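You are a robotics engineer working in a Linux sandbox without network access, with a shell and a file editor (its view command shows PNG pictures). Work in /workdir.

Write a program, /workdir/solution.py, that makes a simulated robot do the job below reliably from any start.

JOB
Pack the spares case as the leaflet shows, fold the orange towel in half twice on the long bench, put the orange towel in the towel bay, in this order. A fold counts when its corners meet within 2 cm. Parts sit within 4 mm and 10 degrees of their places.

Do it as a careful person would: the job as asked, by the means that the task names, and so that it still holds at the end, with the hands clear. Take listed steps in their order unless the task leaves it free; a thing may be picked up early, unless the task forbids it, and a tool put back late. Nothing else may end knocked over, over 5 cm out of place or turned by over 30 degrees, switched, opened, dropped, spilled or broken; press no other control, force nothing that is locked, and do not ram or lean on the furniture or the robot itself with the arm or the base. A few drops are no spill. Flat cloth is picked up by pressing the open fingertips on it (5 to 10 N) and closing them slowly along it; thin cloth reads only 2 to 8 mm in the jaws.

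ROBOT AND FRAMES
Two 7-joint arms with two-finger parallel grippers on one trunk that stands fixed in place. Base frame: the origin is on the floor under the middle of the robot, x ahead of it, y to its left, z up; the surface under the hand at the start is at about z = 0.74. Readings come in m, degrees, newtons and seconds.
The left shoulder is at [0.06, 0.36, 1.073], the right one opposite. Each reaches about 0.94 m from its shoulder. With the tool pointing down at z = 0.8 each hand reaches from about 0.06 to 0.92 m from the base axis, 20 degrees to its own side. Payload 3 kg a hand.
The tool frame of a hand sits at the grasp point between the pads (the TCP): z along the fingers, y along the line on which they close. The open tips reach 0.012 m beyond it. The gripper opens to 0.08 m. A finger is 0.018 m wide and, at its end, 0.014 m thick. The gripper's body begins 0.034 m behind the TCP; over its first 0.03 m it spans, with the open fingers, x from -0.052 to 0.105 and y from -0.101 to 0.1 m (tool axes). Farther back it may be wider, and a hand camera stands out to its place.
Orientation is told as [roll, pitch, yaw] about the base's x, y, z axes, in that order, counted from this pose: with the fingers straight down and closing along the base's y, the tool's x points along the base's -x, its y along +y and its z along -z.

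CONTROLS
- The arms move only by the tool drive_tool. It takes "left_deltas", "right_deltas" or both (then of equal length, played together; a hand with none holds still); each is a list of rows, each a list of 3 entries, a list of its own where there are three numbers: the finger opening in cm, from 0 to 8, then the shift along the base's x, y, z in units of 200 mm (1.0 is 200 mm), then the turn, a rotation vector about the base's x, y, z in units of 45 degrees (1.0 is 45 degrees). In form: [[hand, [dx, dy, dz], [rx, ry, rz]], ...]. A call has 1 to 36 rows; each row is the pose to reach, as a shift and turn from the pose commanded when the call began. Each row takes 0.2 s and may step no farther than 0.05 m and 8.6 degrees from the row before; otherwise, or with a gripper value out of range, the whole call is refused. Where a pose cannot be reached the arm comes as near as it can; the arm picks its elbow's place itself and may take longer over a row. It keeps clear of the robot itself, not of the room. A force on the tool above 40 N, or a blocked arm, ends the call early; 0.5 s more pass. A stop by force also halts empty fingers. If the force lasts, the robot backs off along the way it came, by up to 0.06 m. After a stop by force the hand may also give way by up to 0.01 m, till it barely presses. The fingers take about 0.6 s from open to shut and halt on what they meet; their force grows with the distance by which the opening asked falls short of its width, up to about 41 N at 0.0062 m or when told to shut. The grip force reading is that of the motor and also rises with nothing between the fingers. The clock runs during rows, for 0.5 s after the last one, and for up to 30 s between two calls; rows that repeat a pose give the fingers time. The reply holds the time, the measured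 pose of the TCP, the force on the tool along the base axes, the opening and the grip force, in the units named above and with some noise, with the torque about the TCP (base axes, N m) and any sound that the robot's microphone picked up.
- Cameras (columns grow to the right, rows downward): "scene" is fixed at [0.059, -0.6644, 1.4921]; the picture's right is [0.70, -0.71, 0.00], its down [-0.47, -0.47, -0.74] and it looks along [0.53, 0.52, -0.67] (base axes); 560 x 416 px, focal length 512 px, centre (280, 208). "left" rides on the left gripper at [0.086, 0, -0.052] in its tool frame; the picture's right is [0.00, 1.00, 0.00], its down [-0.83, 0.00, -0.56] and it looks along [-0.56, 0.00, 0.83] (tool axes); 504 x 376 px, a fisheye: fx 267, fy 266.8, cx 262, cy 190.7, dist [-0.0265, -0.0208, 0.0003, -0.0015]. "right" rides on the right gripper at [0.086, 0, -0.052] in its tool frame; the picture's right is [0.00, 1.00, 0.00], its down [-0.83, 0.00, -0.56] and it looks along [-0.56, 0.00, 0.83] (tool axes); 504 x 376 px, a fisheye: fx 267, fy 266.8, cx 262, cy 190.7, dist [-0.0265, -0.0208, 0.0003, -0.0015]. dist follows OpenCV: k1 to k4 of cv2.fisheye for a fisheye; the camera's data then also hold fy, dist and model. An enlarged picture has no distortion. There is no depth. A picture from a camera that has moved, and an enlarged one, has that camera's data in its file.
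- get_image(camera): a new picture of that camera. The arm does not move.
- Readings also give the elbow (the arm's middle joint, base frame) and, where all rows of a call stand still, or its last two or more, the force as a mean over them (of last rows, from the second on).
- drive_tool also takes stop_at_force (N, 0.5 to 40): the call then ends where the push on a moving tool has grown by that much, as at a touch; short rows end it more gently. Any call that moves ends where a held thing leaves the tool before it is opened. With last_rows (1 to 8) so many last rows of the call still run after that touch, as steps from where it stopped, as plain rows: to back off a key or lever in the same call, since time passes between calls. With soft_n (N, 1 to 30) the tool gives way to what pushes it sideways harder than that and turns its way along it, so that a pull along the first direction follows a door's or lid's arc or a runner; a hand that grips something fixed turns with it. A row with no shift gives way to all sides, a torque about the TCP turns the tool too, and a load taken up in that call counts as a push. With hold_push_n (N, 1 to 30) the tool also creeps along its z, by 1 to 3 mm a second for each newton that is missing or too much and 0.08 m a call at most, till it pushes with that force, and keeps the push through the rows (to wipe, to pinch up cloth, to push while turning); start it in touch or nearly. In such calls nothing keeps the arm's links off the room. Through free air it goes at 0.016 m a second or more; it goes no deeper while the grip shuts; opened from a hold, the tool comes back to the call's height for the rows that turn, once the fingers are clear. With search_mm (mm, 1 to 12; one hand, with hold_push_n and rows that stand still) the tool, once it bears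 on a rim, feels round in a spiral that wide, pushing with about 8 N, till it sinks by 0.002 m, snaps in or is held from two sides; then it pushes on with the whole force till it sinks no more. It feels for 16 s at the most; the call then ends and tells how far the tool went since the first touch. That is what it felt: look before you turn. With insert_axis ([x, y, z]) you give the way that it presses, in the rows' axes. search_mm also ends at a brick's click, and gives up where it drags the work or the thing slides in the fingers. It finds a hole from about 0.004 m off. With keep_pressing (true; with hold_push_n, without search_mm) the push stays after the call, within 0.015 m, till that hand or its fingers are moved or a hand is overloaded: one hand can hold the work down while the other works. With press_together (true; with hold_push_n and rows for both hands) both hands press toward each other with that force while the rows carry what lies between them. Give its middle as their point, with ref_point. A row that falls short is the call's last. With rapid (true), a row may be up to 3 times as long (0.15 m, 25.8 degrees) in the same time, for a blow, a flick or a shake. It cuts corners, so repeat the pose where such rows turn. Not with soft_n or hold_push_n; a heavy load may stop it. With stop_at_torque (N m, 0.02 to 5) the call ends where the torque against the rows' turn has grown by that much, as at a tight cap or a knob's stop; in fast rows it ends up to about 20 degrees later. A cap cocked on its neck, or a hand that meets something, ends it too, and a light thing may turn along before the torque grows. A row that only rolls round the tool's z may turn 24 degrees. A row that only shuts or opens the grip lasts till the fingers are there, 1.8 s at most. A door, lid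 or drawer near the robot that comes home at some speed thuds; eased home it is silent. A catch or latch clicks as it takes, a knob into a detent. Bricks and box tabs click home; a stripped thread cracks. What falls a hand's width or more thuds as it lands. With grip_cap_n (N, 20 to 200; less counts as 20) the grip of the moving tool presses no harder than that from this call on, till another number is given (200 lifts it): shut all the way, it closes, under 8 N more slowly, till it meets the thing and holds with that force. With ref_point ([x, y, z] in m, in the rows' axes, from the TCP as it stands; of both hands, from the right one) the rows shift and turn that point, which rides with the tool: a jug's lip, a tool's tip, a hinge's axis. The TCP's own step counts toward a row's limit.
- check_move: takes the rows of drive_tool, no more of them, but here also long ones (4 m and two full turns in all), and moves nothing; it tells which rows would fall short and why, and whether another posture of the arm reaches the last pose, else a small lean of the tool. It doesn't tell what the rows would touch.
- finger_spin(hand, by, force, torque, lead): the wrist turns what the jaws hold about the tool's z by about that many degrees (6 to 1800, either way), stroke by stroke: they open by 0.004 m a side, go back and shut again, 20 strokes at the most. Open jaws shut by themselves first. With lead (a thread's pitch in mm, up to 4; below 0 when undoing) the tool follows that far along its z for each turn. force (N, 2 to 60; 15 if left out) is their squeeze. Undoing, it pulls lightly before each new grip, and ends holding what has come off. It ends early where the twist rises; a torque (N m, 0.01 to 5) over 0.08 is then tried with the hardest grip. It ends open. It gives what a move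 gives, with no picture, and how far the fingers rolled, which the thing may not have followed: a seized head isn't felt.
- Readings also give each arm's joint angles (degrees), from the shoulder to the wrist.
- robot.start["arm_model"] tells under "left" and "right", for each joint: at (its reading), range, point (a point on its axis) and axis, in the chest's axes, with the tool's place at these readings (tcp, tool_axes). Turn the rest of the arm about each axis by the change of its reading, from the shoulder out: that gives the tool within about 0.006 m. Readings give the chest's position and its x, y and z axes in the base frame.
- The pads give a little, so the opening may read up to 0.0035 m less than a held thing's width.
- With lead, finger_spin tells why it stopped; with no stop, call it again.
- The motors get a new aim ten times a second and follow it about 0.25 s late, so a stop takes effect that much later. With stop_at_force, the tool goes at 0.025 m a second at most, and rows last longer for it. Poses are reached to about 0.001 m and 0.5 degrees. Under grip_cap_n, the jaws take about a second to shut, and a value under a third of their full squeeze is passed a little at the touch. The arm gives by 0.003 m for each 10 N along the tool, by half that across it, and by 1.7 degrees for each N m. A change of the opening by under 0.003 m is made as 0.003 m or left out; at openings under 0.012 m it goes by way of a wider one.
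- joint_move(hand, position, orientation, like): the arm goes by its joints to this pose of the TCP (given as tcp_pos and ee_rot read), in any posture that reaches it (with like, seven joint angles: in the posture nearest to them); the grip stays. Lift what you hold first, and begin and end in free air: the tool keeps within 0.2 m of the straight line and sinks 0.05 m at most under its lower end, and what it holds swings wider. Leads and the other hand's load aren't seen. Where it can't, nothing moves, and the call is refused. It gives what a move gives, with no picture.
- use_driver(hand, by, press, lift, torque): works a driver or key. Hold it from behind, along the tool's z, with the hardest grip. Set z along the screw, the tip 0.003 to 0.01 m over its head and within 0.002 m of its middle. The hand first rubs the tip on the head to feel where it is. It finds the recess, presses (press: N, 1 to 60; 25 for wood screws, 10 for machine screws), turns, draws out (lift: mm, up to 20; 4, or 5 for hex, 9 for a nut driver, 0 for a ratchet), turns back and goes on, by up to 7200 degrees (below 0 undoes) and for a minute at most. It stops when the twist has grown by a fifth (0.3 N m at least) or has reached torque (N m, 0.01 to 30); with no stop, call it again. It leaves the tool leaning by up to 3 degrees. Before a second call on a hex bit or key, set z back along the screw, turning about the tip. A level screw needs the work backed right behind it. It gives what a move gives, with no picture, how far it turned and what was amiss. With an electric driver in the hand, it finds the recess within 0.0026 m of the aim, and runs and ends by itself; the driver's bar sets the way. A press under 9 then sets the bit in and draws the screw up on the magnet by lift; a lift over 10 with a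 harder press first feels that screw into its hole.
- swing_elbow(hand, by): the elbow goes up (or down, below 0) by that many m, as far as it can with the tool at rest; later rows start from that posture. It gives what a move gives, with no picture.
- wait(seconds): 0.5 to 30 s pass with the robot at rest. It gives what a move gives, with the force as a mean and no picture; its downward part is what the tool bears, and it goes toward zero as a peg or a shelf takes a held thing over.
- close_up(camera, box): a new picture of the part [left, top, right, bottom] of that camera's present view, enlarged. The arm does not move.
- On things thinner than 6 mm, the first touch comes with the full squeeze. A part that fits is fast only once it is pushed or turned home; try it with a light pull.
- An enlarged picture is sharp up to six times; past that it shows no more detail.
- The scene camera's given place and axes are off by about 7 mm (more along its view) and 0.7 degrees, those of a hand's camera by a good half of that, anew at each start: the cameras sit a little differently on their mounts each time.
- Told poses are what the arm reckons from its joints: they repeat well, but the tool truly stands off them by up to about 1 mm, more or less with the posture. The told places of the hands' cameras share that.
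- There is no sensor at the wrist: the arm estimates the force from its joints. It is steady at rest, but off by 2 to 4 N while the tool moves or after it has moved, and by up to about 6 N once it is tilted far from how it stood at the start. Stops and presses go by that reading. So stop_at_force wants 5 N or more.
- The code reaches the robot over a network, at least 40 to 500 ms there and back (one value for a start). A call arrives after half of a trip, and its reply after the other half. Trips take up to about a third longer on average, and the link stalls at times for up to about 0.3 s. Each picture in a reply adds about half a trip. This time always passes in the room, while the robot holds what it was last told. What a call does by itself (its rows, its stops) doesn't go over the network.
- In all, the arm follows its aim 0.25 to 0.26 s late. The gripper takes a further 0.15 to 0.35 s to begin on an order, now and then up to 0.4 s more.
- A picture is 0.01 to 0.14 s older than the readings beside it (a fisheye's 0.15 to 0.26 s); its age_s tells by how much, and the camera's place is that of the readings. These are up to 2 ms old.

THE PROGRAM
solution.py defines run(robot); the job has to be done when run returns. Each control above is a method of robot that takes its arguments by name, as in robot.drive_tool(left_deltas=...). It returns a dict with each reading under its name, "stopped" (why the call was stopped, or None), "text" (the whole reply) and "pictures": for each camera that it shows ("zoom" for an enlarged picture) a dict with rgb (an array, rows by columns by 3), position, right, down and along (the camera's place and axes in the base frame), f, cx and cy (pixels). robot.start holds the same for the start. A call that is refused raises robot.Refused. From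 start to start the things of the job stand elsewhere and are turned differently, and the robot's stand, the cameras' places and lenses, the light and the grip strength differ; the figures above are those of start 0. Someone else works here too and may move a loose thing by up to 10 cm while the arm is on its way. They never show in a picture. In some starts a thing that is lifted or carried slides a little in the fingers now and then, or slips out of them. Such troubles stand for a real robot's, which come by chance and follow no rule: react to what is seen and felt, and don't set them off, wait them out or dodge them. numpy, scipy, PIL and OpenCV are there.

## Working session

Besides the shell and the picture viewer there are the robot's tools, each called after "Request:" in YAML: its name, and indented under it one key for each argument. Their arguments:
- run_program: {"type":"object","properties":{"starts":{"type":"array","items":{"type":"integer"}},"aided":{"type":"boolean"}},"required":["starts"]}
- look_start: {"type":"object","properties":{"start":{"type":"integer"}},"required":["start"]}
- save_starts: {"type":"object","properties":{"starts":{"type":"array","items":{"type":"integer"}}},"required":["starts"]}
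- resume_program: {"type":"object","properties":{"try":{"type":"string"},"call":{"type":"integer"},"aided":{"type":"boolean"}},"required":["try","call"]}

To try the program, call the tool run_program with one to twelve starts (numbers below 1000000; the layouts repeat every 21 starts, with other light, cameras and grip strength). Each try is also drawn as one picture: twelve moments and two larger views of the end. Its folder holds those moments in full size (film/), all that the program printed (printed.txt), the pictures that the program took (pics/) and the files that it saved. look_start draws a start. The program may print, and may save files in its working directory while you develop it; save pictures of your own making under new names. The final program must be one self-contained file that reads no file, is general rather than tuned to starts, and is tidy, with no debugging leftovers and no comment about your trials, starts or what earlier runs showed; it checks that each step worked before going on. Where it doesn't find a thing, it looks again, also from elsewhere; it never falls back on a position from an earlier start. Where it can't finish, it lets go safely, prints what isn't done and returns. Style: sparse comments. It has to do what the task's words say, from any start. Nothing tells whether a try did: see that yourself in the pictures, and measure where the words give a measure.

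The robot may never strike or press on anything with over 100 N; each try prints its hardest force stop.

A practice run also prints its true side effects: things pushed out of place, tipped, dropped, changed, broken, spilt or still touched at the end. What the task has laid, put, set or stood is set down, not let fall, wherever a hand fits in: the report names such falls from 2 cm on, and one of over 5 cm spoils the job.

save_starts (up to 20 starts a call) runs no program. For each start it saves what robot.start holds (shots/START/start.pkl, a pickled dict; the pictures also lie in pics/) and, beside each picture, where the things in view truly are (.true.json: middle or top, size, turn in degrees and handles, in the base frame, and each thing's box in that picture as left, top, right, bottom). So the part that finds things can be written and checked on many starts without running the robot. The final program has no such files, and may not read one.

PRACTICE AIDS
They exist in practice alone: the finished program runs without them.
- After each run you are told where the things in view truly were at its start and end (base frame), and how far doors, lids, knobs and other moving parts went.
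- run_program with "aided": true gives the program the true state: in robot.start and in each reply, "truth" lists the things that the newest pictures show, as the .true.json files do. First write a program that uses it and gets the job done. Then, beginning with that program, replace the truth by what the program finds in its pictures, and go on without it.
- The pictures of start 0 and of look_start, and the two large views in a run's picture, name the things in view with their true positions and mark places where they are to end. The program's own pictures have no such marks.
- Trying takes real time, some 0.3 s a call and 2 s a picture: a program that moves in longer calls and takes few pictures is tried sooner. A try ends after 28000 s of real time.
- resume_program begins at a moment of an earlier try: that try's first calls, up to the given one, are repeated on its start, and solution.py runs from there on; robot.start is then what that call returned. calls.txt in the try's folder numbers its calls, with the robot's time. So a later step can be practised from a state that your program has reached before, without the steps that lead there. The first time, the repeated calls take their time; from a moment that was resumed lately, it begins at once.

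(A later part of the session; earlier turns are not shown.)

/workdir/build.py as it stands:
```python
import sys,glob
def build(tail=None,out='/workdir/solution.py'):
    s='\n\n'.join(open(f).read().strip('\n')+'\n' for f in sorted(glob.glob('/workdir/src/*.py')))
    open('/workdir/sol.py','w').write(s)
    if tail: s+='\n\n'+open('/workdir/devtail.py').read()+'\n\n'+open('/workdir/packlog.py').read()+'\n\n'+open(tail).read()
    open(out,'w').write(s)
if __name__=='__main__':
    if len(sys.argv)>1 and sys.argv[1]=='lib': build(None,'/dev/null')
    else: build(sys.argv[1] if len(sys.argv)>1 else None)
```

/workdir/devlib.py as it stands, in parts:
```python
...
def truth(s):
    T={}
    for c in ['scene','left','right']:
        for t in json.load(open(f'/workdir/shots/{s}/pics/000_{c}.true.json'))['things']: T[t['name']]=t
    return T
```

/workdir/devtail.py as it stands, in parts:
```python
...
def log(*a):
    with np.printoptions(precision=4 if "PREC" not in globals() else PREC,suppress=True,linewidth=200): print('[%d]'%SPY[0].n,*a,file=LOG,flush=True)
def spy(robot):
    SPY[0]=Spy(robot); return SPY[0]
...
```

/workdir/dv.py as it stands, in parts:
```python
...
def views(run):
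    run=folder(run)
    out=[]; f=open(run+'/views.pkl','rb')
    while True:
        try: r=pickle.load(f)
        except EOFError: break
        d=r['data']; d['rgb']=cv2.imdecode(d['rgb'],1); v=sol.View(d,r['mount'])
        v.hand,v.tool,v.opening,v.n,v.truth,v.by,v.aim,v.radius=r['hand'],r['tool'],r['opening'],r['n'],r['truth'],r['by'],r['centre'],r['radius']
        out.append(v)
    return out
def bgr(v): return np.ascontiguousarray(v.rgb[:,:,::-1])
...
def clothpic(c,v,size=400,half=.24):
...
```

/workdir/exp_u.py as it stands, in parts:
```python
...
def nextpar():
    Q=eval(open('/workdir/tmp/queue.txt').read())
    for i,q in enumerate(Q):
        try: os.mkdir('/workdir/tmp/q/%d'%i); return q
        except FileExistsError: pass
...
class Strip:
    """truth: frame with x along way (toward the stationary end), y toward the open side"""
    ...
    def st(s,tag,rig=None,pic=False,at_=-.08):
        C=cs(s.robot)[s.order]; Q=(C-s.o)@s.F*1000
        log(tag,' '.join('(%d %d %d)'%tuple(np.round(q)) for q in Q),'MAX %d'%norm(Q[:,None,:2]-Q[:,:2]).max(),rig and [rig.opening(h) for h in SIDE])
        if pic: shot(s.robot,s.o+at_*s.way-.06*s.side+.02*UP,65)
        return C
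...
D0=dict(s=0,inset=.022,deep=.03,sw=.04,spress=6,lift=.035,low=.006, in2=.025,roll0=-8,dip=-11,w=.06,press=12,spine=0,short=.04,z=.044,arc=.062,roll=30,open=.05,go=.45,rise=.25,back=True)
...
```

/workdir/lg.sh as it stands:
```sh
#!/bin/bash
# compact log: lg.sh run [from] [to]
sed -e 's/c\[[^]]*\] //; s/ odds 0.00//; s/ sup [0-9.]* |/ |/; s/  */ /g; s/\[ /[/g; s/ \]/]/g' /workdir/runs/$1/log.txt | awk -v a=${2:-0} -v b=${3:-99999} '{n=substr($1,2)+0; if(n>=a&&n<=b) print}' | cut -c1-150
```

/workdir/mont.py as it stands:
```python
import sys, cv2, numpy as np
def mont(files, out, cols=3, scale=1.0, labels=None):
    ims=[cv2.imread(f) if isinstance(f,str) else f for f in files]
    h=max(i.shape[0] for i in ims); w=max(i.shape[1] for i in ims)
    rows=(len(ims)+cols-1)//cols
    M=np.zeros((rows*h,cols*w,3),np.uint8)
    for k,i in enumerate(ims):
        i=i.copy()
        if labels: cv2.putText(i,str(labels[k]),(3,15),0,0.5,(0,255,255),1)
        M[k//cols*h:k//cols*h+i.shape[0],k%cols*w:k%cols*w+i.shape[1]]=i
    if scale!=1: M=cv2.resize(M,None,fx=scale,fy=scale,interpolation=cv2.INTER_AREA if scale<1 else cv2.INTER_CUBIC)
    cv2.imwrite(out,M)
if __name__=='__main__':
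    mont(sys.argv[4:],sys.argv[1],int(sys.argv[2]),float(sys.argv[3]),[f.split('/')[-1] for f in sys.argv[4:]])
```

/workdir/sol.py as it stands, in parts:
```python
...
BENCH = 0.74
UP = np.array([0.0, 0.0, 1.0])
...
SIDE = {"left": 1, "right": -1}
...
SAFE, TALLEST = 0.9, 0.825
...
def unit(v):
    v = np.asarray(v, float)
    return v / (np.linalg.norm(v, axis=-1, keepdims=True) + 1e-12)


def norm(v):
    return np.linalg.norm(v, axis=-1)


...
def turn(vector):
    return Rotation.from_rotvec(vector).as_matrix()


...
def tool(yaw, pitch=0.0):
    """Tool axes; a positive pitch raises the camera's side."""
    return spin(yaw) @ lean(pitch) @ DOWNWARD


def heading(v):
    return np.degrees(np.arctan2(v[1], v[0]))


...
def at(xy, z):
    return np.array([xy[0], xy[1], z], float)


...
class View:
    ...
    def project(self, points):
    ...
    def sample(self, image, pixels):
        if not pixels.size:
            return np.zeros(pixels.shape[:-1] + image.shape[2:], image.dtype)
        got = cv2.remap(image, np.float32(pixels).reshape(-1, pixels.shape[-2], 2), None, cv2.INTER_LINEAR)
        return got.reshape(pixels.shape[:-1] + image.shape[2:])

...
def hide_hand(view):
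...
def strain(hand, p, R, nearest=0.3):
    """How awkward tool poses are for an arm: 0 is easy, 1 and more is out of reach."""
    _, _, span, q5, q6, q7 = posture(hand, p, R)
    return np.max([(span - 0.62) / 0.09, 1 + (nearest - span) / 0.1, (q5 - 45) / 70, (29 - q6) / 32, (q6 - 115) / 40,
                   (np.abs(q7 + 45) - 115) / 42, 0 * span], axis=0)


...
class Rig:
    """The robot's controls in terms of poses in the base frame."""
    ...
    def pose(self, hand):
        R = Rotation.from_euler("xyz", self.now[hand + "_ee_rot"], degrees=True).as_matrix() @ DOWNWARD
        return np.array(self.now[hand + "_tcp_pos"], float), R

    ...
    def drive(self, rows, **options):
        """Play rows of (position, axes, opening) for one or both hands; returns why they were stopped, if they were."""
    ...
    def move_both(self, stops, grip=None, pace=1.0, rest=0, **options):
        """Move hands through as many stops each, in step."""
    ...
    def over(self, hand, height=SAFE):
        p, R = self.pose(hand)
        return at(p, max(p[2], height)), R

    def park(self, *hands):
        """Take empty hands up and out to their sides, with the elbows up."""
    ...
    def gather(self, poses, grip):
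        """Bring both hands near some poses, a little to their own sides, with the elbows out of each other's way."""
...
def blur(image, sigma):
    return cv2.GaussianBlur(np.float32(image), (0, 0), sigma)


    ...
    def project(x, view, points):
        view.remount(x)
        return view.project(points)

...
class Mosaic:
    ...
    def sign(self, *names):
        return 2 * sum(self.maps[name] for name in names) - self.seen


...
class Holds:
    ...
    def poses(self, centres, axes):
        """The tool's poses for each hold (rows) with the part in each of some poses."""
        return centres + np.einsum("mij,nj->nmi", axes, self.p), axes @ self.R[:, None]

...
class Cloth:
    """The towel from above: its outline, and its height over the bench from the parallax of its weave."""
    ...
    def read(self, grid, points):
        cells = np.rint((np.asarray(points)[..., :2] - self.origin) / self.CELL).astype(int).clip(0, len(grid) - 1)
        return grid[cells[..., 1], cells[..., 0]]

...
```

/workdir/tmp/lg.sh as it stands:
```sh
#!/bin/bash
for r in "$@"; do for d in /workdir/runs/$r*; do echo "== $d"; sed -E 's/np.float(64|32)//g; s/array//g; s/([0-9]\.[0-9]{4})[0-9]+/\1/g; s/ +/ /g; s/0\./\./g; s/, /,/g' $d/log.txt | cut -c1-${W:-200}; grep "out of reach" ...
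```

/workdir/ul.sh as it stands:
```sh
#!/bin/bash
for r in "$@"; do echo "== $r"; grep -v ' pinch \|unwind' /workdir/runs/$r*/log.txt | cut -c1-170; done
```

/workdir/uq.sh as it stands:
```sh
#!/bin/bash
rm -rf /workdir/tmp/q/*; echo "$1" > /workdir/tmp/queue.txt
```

View /workdir/tmp/o.png

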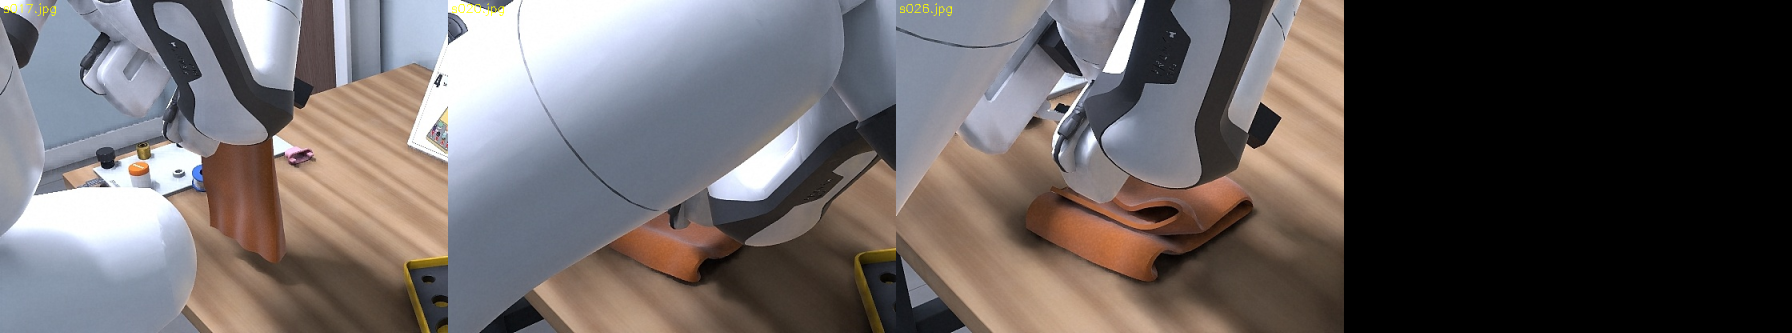

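```bash
cd /workdir
cat > exp_u4.py <<'EOF'
exec(open('/workdir/exp_u.py').read())
def ridge(rig,poses,way,q):
    w=q['w']
    rig.park(*[h for h in SIDE if h not in poses])
    if len(poses)>1: rig.gather(poses,w)
    r=rig.move_both({h:[rig.over(h),(at(p,SAFE),R),(p+.03*UP,R),(p+.012*UP,R)] for h,(p,R) in poses.items()},w,rest=1)
    if r: log('STOP',r)
    openings=np.r_[[w]*6,np.arange(w,.016,-q.get('step',.006)),[0]*4]
    shifts=np.minimum(w-np.r_[w,openings[:-1]],w-.01)/2
    dips=turn(np.radians(q['dip'])*np.minimum(shifts/(w/2-.01),1)[:,None]**1.5*np.cross(UP,way))
    rig.drive({h:[(p+.006*UP+s*way*q.get('comp',1),dp@R,g) for g,s,dp in zip(openings,shifts,dips)] for h,(p,R) in poses.items()},hold_push_n=q['press'])
    rig.move_both({h:[(rig.pose(h)[0]+.03*UP+.012*way,R)] for h,(p,R) in poses.items()},grip=0,rest=2)
def carry(rig,S,yaws,ends,way,q,tag):
    t=np.linspace(0,1,7)[1:,None]; stops={}
    for h in ends:
        start=rig.pose(h)[0]; arc=start+(.3-.3*np.cos(np.pi*t)+.4*t)*(ends[h]-start)+q['arc']*np.sin(np.pi*t)*UP
        stops[h]=[(p,turn(np.radians(q['roll0']+k*(q['roll']-q['roll0']))*np.cross(UP,way))@tool(yaws[h])) for p,k in zip(arc,t[:,0])]
    r=rig.move_both(stops,rest=1); S.st(' laid %s'%r,rig,q.get('pics'))
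    openings=np.r_[np.linspace(.014,q['open'],5),q['open'],q['open']]; shifts=np.r_[0,openings[:-1]-.008]
    rig.drive({h:[(s_[-1][0]+s*(q['go']*way+q['rise']*UP),s_[-1][1],g) for s,g in zip(shifts,openings)] for h,s_ in stops.items()})
    rig.move_both({h:[(rig.pose(h)[0]+.07*UP,s[-1][1])] for h,s in stops.items()},rest=2)
    return S.st(tag,rig,True)
def f2one(rig,S,C,q):
    way,side=S.way,S.side; near=at(C[3],BENCH)-q['mid']*side-.002*way
    spot=near+q['in2']*way+.018*UP
    opts=[(h,y) for h in SIDE for y in (heading(side),heading(-side))]
    Rof=lambda y,r: turn(np.radians(r)*np.cross(UP,way))@tool(y)
    h,y=min(opts,key=lambda o: max(strain(o[0],spot[None],Rof(o[1],-15)[None])[0],strain(o[0],spot[None]+.22*way,Rof(o[1],30)[None])[0]))
    log('hand',h,y); ridge(rig,{h:(spot,Rof(y,q['roll0']))},way,q); C=S.st(' pinched',rig,q.get('pics'),-.22)
    far=at(C[:2].mean(0),BENCH)-q['mid']*side+.002*way
    return carry(rig,S,{h:y},{h:far-q['short']*way+q['z']*UP},way,q,'END')
def run(robot):
    robot=spy(robot); rig=Rig(robot)
    d=nextpar(); q={**D0,**dict(mid=.06,short=.05),**d}; log(d); S=Strip(robot,True); C=S.st('start')
    f2one(rig,S,C,q)
EOF
python3 build.py exp_u4.py; ./uq.sh "[dict(pics=1)]"; sed -n 84,112p runs/042_start9/calls.txt | tr '\n' ';'
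```

```text
84 226.6 s drive_tool;85 226.9 s close_up;86 230.4 s drive_tool;87 230.6 s close_up;88 231.0 s get_image;89 231.4 s get_image;90 232.8 s wait;91 234.9 s drive_tool;92 235.2 s close_up;93 235.6 s close_up;94 237.8 s drive_tool;95 238.1 s close_up;96 238.5 s close_up;97 240.6 s drive_tool;98 240.8 s close_up;99 241.2 s close_up;100 243.3 s drive_tool;101 244.0 s get_image;102 244.3 s get_image;103 244.7 s get_image;104 248.2 s drive_tool;105 248.5 s close_up;106 250.5 s drive_tool;107 250.8 s close_up;108 253.9 s drive_tool;109 254.1 s close_up;110 266.5 s drive_tool;111 268.6 s drive_tool;112 270.7 s drive_tool;
```

Request:
resume_program:
  try: "042_start9"
  call: 118
  aided: true

```text
start 9: the program ran to its end; ended at 317 s after 18 calls; force stops 0; side effects: none; picture: runs/066_start9/film.png
truly, at the start (base frame, m): yellow spares case middle [0.558, -0.391, 0.755], turned 151.0 degrees; green grease pot middle [0.566, 0.243, 0.764], turned -78.0 degrees; orange seal pot middle [0.381, 0.262, 0.768], turned 109.0 degrees; blue line spool middle [0.468, 0.208, 0.758], turned 162.0 degrees; teal defog bottle middle [0.602, 0.368, 0.782], turned -58.0 degrees; marker beacon middle [0.501, 0.358, 0.779], turned -4.0 degrees; black valve stopper middle [0.367, 0.369, 0.763], turned -6.0 degrees; brass valve insert middle [0.429, 0.359, 0.76], turned 31.0 degrees; pink mouthpiece middle [0.636, 0.189, 0.751], turned -3.0 degrees; purple torch battery middle [0.614, 0.323, 0.78], turned -50.0 degrees; inflator nipple middle [0.319, 0.325, 0.748], turned 18.0 degrees; orange towel middle [0.592, 0.026, 0.762], its own corners [[0.563, -0.016, 0.743], [0.512, 0.073, 0.743], [0.547, 0.085, 0.785], [0.673, -0.084, 0.743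]], 29% lying open; long bench top [0.699, -0.54, 0.74], turned -90.0 degrees; towel bay top [0.519, -0.463, 0.745], turned 151.0 degrees; spares board middle [0.498, 0.3, 0.748], turned -90.0 degrees
truly, at the end (base frame, m): yellow spares case middle [0.558, -0.391, 0.755], turned 151.0 degrees; green grease pot middle [0.566, 0.243, 0.764], turned -78.0 degrees; orange seal pot middle [0.381, 0.262, 0.768], turned 109.0 degrees; blue line spool middle [0.468, 0.208, 0.758], turned 162.0 degrees; teal defog bottle middle [0.602, 0.368, 0.782], turned -58.0 degrees; marker beacon middle [0.501, 0.358, 0.779], turned -4.0 degrees; black valve stopper middle [0.367, 0.369, 0.763], turned -6.0 degrees; brass valve insert middle [0.429, 0.359, 0.76], turned 31.0 degrees; pink mouthpiece middle [0.636, 0.189, 0.751], turned -3.0 degrees; purple torch battery middle [0.614, 0.323, 0.78], turned -50.0 degrees; inflator nipple middle [0.319, 0.325, 0.748], turned 18.0 degrees; orange towel middle [0.468, -0.01, 0.753], its own corners [[0.401, 0.037, 0.766], [0.379, 0.025, 0.756], [0.386, 0.035, 0.749], [0.386, 0.034, 0.743]], 27% lying open; long bench top [0.699, -0.54, 0.74], turned -90.0 degrees; towel bay top [0.519, -0.463, 0.745], turned 151.0 degrees; spares board middle [0.498, 0.3, 0.748], turned -90.0 degrees
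```

```bash
cd /workdir; ./ul.sh 066; python3 mont.py tmp/o.png 4 .8 runs/066*/s*.jpg
```

```text
== 066
[3] {'pics': 1}
[5] start (0 0 3) (0 2 10) (-276 1 13) (-276 2 3) MAX 276 None
[5] hand left -74.98163936884934
[10]  pinched (-4 1 3) (-5 2 9) (-241 -11 36) (-240 -12 29) MAX 237 [0.0081, 0.0799]
[13]  laid None (-4 1 3) (-5 2 9) (-74 -5 49) (-77 -4 43) MAX 72 [0.0076, 0.0799]
[17] END (-4 1 3) (-5 2 9) (5 -6 16) (-20 0 26) MAX 25 [0.0497, 0.0799]
```

View /workdir/tmp/o.png

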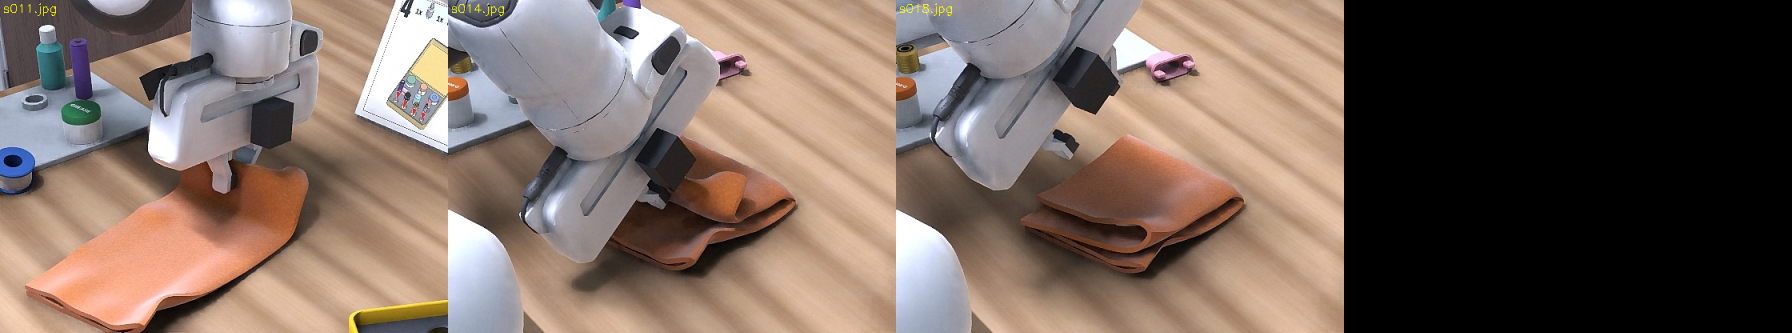

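```bash
cd /workdir && cat > exp_u5.py <<'EOF'
exec(open('/workdir/exp_u4.py').read())
class Flat(Strip):
    """order: A_st (near, stationary side), B_st (far), B_mv (far), A_mv (near)"""
    def __init__(s,robot,sgn):
        s.robot=robot; C=cs(robot); o=np.argsort(-C[:,1]*sgn); st,mv=o[:2],o[2:]
        st=st[np.argsort(C[st,0])]; mv=mv[np.argsort(-C[mv,0])]; s.order=np.r_[st,mv]; C=C[s.order]
        s.way=unit((C[0]-C[3])*[1,1,0]); s.side=np.cross(UP,s.way); s.side*=-np.sign(s.side[0])
        s.o=at(C[0],BENCH); s.F=np.array([s.way,s.side,UP]).T
def f1(rig,S,C,q):
    way,lat=S.side,S.way; C=np.array([at(c,BENCH) for c in C]); i=q['inset']
    pairs=[(C[1]-i*lat,C[0]-i*lat,heading(-lat)),(C[2]+i*lat,C[3]+i*lat,heading(lat))]
    pairs=dict(zip(SIDE,sorted(pairs,key=lambda p:-p[0][1])))
    yaws={h:p[2] for h,p in pairs.items()}
    ridge(rig,{h:(a-.002*way+q['in2']*way+.018*UP,turn(np.radians(q['roll0'])*np.cross(UP,way))@tool(y)) for h,(a,b,y) in pairs.items()},way,q); C2=S.st(' pinched',rig)
    return carry(rig,S,yaws,{h:b+.002*way-q['short']*way+q['s']*lat+q['z']*UP for h,(a,b,y) in pairs.items()},way,q,'F1')
def run(robot):
    robot=spy(robot); rig=Rig(robot)
    d1,d2=nextpar(); log(d1,d2); q1={**D0,**dict(inset=.03,s=.011,short=.05,z=.036,roll0=-3,dip=-5,press=8,sgn=-1),**d1}; q2={**D0,**dict(mid=.06,short=.047),**d2}
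    S=Flat(robot,q1['sgn']); C=S.st('start'); C=f1(rig,S,C,q1)
    f2one(rig,S,C,q2)
EOF
python3 build.py exp_u5.py; ./uq.sh "[(dict(pics=1),dict())]"
```

```text
(no output)
```

Request:
resume_program:
  try: "042_start9"
  call: 109
  aided: true

```text
start 9: the program ran to its end; ended at 312 s after 31 calls; force stops 0; side effects: none; picture: runs/067_start9/film.png
truly, at the start (base frame, m): yellow spares case middle [0.558, -0.391, 0.755], turned 151.0 degrees; green grease pot middle [0.566, 0.243, 0.764], turned -78.0 degrees; orange seal pot middle [0.381, 0.262, 0.768], turned 109.0 degrees; blue line spool middle [0.468, 0.208, 0.758], turned 162.0 degrees; teal defog bottle middle [0.602, 0.368, 0.782], turned -58.0 degrees; marker beacon middle [0.501, 0.358, 0.779], turned -4.0 degrees; black valve stopper middle [0.367, 0.369, 0.763], turned -6.0 degrees; brass valve insert middle [0.429, 0.359, 0.76], turned 31.0 degrees; pink mouthpiece middle [0.636, 0.189, 0.751], turned -3.0 degrees; purple torch battery middle [0.614, 0.323, 0.78], turned -50.0 degrees; inflator nipple middle [0.319, 0.325, 0.748], turned 18.0 degrees; orange towel middle [0.592, 0.026, 0.762], its own corners [[0.563, -0.016, 0.743], [0.512, 0.073, 0.743], [0.547, 0.085, 0.785], [0.673, -0.084, 0.743]], 29% lying open; long bench top [0.699, -0.54, 0.74], turned -90.0 degrees; towel bay top [0.519, -0.463, 0.745], turned 151.0 degrees; spares board middle [0.498, 0.3, 0.748], turned -90.0 degrees
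truly, at the end (base frame, m): yellow spares case middle [0.558, -0.391, 0.755], turned 151.0 degrees; green grease pot middle [0.566, 0.243, 0.764], turned -78.0 degrees; orange seal pot middle [0.381, 0.262, 0.768], turned 109.0 degrees; blue line spool middle [0.468, 0.208, 0.758], turned 162.0 degrees; teal defog bottle middle [0.602, 0.368, 0.782], turned -58.0 degrees; marker beacon middle [0.501, 0.358, 0.779], turned -4.0 degrees; black valve stopper middle [0.367, 0.369, 0.763], turned -6.0 degrees; brass valve insert middle [0.429, 0.359, 0.76], turned 31.0 degrees; pink mouthpiece middle [0.636, 0.189, 0.751], turned -3.0 degrees; purple torch battery middle [0.614, 0.323, 0.78], turned -50.0 degrees; inflator nipple middle [0.319, 0.325, 0.748], turned 18.0 degrees; orange towel middle [0.53, -0.071, 0.753], its own corners [[0.456, -0.131, 0.755], [0.471, -0.127, 0.762], [0.471, -0.134, 0.743], [0.469, -0.148, 0.75]], 29% lying open; long bench top [0.699, -0.54, 0.74], turned -90.0 degrees; towel bay top [0.519, -0.463, 0.745], turned 151.0 degrees; spares leaflet middle [0.938, -0.09, 0.873], turned -83.0 degrees; spares board middle [0.498, 0.3, 0.748], turned -90.0 degrees
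```

```bash
cd /workdir; ./ul.sh 067; python3 mont.py tmp/o.png 4 .8 runs/067*/s*.jpg
```

```text
== 067
[3] {'pics': 1} {}
[5] start (0 0 5) (7 -267 5) (-270 -270 6) (-272 0 4) MAX 386 None
[12]  pinched (1 0 4) (-4 -221 40) (-266 -224 31) (-273 -1 3) MAX 348 [0.0143, 0.0067]
[14]  laid None (1 1 4) (0 -59 46) (-260 -57 41) (-273 -2 4) MAX 278 [0.0054, 0.0067]
[18] F1 (0 3 3) (14 5 9) (-260 13 3) (-274 -2 4) MAX 288 [0.0505, 0.05]
[19] hand right 1.0531126323238078
[25]  pinched (3 2 3) (17 4 9) (-245 7 42) (-245 -27 24) MAX 263 [0.0505, 0.007]
[27]  laid None (4 2 3) (18 4 9) (-8 16 40) (-69 -15 50) MAX 88 [0.0505, 0.0067]
[30] END (4 2 3) (18 4 10) (1 17 15) (-3 2 22) MAX 21 [0.0505, 0.0505]
```

View /workdir/tmp/o.png

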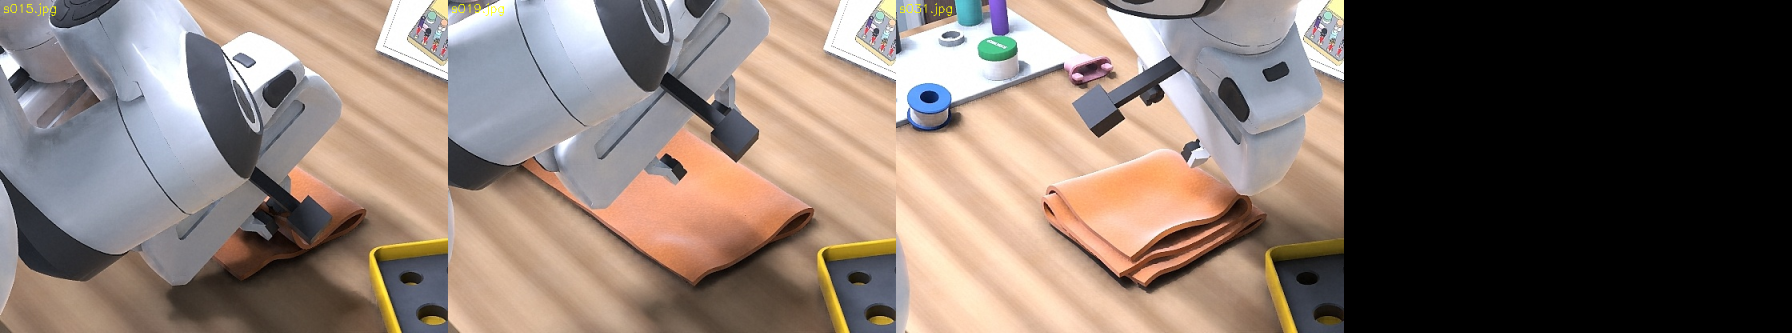

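```bash
cd /workdir
cat > tmp/c2.py <<'EOF'
import sys; sys.path.insert(0,'/workdir')
from dv import *
run=sys.argv[1]; ns=list(map(int,sys.argv[2].split(',')))
V=[v for v in views(run) if v.by=='look']; ims=[]; labs=[]
for n in ns:
    vs=[v for v in V if n-6<v.n<=n][-3:]
    for v in vs: sol.hide_hand(v)
    c=sol.Cloth(vs,vs[0].aim,.0042*{.24:1,.27:1,.2:2}.get(vs[0].radius,4)); ims.append(clothpic(c,vs[2],380,.22)); labs.append(n)
    print(n,np.round(np.percentile(c.height[c.mask],[10,50,80,95])*1000,1))
mont(ims,'/workdir/tmp/o.png',2,1,labs)
EOF
python3 tmp/c2.py 059_start15 100,136,153,205,222,257
```

```text
100 [ 0.7  5.2 27.7 42.7]
136 [ 1.4 10.4 29.9 46.4]
153 [ 1.2  7.2 19.2 41.7]
205 [-0.6  9.9 29.4 44.4]
222 [ 3.2  9.2 28.7 46.7]
257 [ 3.2  7.7 27.2 45.2]
```

View /workdir/tmp/o.png

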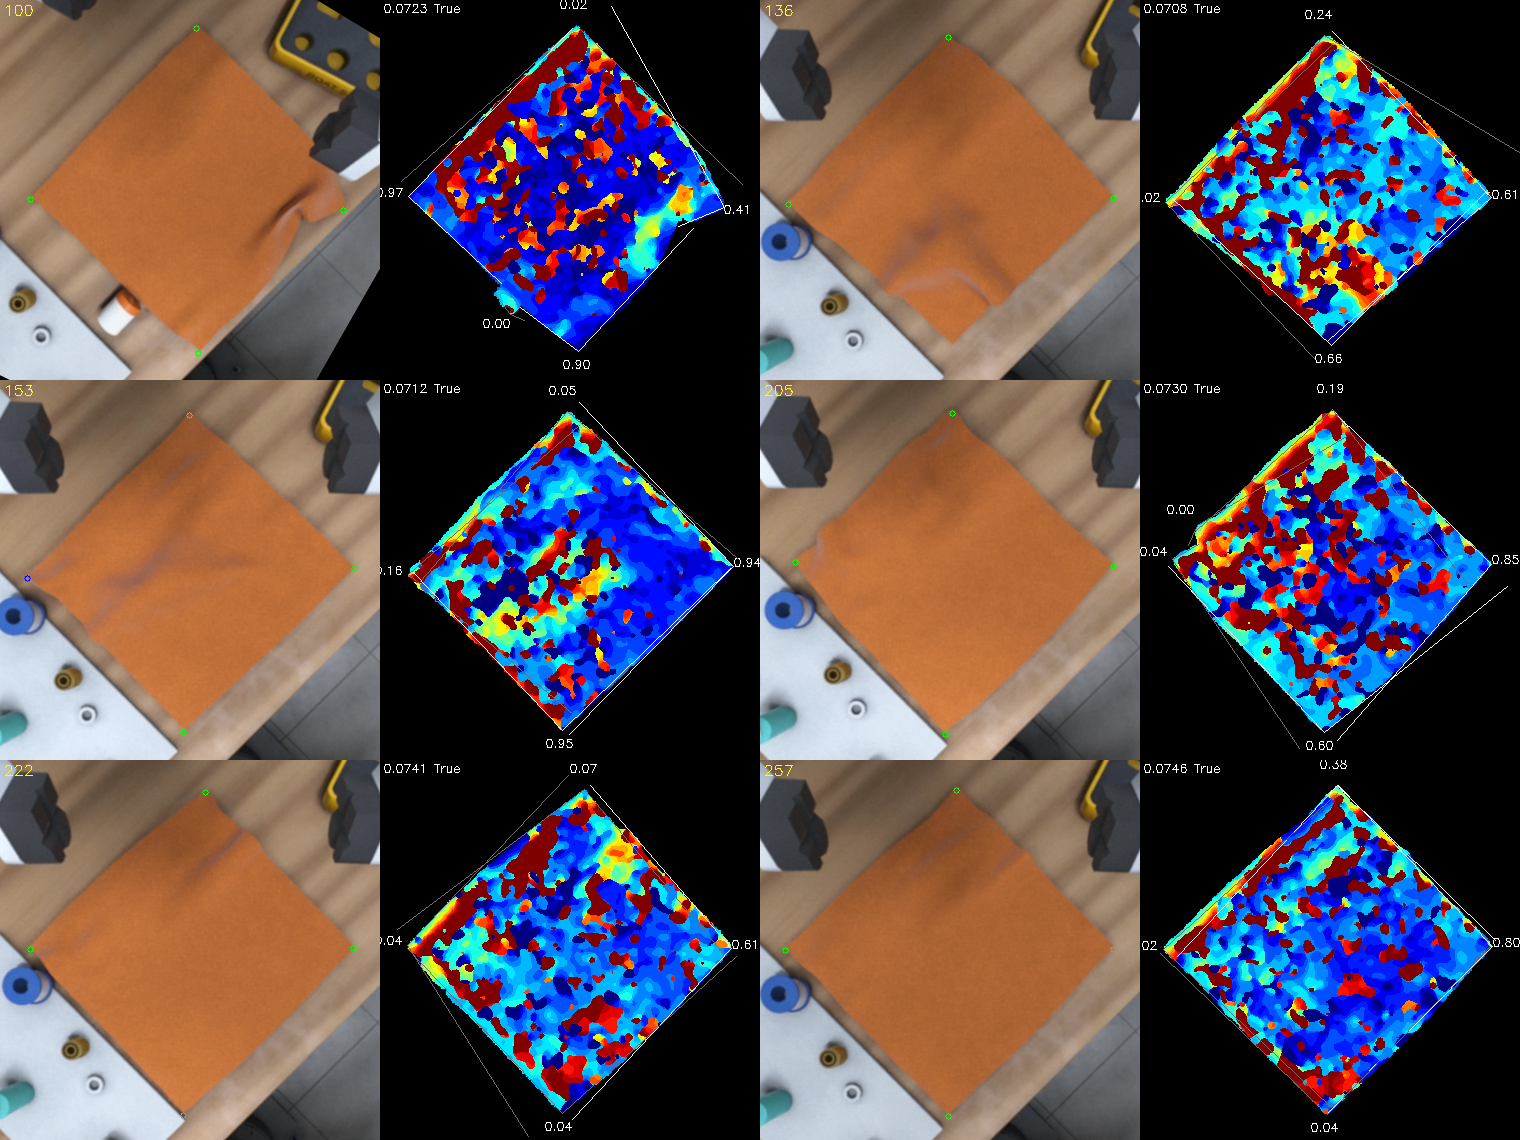

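```bash
cd /workdir && cat > tmp/c3.py <<'EOF'
import sys; sys.path.insert(0,'/workdir')
from dv import *
from sol import *
ims=[];labs=[]
for a in sys.argv[1:]:
    run,n=a.split(':'); n=int(n)
    vs=[v for v in views(run) if v.by=='look' and n-6<v.n<=n][-3:]
    P=np.array(vs[0].truth['orange towel']['centre']); g=np.arange(-.08,.08,.0005); X,Y=np.meshgrid(P[0]+g,P[1]+g); W=np.dstack([X,Y,0*X+.746]); L=[]
    for v in vs:
        grey=np.log(np.float32(v.rgb).mean(-1)+5); w=blur(grey,.7)-blur(grey,2.2); L.append(v.sample(w,v.project(W)))
    print(a,vs[0].hand,'mm/px %.2f'%(1000*norm(vs[0].eye-P)/vs[0].focal[0]),'std',[round(float(l.std()),4) for l in L],'mount',np.round(vs[0].mount[:3]*1000,1),np.round(np.degrees(vs[0].mount[3:]),2),vs[0].data.get('age_s'))
    for i,j in ((0,1),(0,2),(1,2)):
        r=cv2.matchTemplate(L[i],L[j][30:-30,30:-30],cv2.TM_CCOEFF_NORMED); k=np.unravel_index(r.argmax(),r.shape); d=(np.array(k[::-1])-30)*.5; b=unit((vs[j].eye-vs[i].eye)[:2])
        print('   ',i,j,'peak %.2f'%r.max(),'along %.1f across %.1f'%(d@b,d@[-b[1],b[0]]),'second %.2f'%np.percentile(r,99))
    ims.append(bgr(vs[0])[130:380,130:380]); labs.append(a)
mont(ims,'/workdir/tmp/o.png',4,1.4,labs)
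EOF
python3 tmp/c3.py 059_start15:205 059_start15:257 059_start10:80 059_start8:51 058_start1:310
```

```text
Traceback (most recent call last):
  File "/workdir/tmp/c3.py", line 11, in <module>
    print(a,vs[0].hand,'mm/px %.2f'%(1000*norm(vs[0].eye-P)/vs[0].focal[0]),'std',[round(float(l.std()),4) for l in L],'mount',np.round(vs[0].mount[:3]*1000,1),np.round(np.degrees(vs[0].mount[3:]),2),vs[0].data.get('age_s'))
                                                                                                                                        ^^^^^^^^^^^
AttributeError: 'View' object has no attribute 'mount'. Did you mean: 'remount'?
```

```bash
cd /workdir && sed -i "s/v.hand,v.tool,v.opening,v.n,v.truth/v.mount=r['mount']; v.hand,v.tool,v.opening,v.n,v.truth/" dv.py && ./lg.sh 058_start1 250 325 | grep LOOK; python3 tmp/c3.py 059_start15:205 059_start15:257 059_start10:80 059_start8:51 058_start1:308
```

```text
[279] LOOK 1 t=575 [0.653 -0.131] sides [140 173 184 254] stray 45 TRUE d [68 102 134 163 243 249] z [3 12 42 3]
[292] LOOK 1 t=607 [0.561 -0.132] sides [253 274 274 212] stray 38 TRUE d [204 222 255 276 324 349] z [4 3 5 3]
[309] LOOK 1 t=647 [0.563 -0.125] sides [275 272 267 281] stray 9 TRUE d [249 267 272 276 373 380] z [3 3 6 3]
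[325] LOOK 2 t=695 [0.535 -0.072] sides [281 133 282 140] stray 8 TRUE d [3 5 271 274 275 277] z [5 10 11 4]
059_start15:205 right mm/px 1.14 std [0.0073, 0.0073, 0.0067] mount [-4.2  0.2 -4.4] [ 0.04 -0.08 -0.23] 0.193
    0 1 peak 0.41 along 2.4 across 0.6 second 0.20
    0 2 peak 0.46 along 2.0 across 3.8 second 0.22
    1 2 peak 0.47 along -1.0 across 1.5 second 0.22
059_start15:257 right mm/px 1.14 std [0.0079, 0.0074, 0.007] mount [-4.2  0.2 -4.4] [ 0.04 -0.08 -0.23] 0.183
    0 1 peak 0.43 along 2.0 across 1.0 second 0.22
    0 2 peak 0.43 along 1.7 across 3.1 second 0.20
    1 2 peak 0.48 along -0.5 across 1.5 second 0.24
059_start10:80 right mm/px 1.11 std [0.0096, 0.0097, 0.0093] mount [-5.8  1.4  1.5] [-0.03 -0.09  0.03] 0.202
    0 1 peak 0.58 along 1.1 across 0.0 second 0.19
    0 2 peak 0.65 along 0.8 across 1.6 second 0.18
    1 2 peak 0.62 along -1.0 across -0.2 second 0.18
059_start8:51 right mm/px 1.10 std [0.0114, 0.0114, 0.009] mount [-0.6 -2.6  4.1] [-0.05  0.2  -0.14] 0.219
    0 1 peak 0.48 along 5.8 across 0.5 second 0.42
    0 2 peak 0.48 along 3.3 across 2.4 second 0.39
    1 2 peak 0.49 along 1.0 across 0.2 second 0.37
058_start1:308 right mm/px 1.09 std [0.0083, 0.0082] mount [ 0.5 -2.9 -8.8] [-0.51  0.13  0.29] 0.209
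    0 1 peak 0.82 along 0.2 across 0.5 second 0.21Traceback (most recent call last):
  File "/workdir/tmp/c3.py", line 13, in <module>
    r=cv2.matchTemplate(L[i],L[j][30:-30,30:-30],cv2.TM_CCOEFF_NORMED); k=np.unravel_index(r.argmax(),r.shape); d=(np.array(k[::-1])-30)*.5; b=unit((vs[j].eye-vs[i].eye)[:2])
                             ~^^^
IndexError: list index out of range
```

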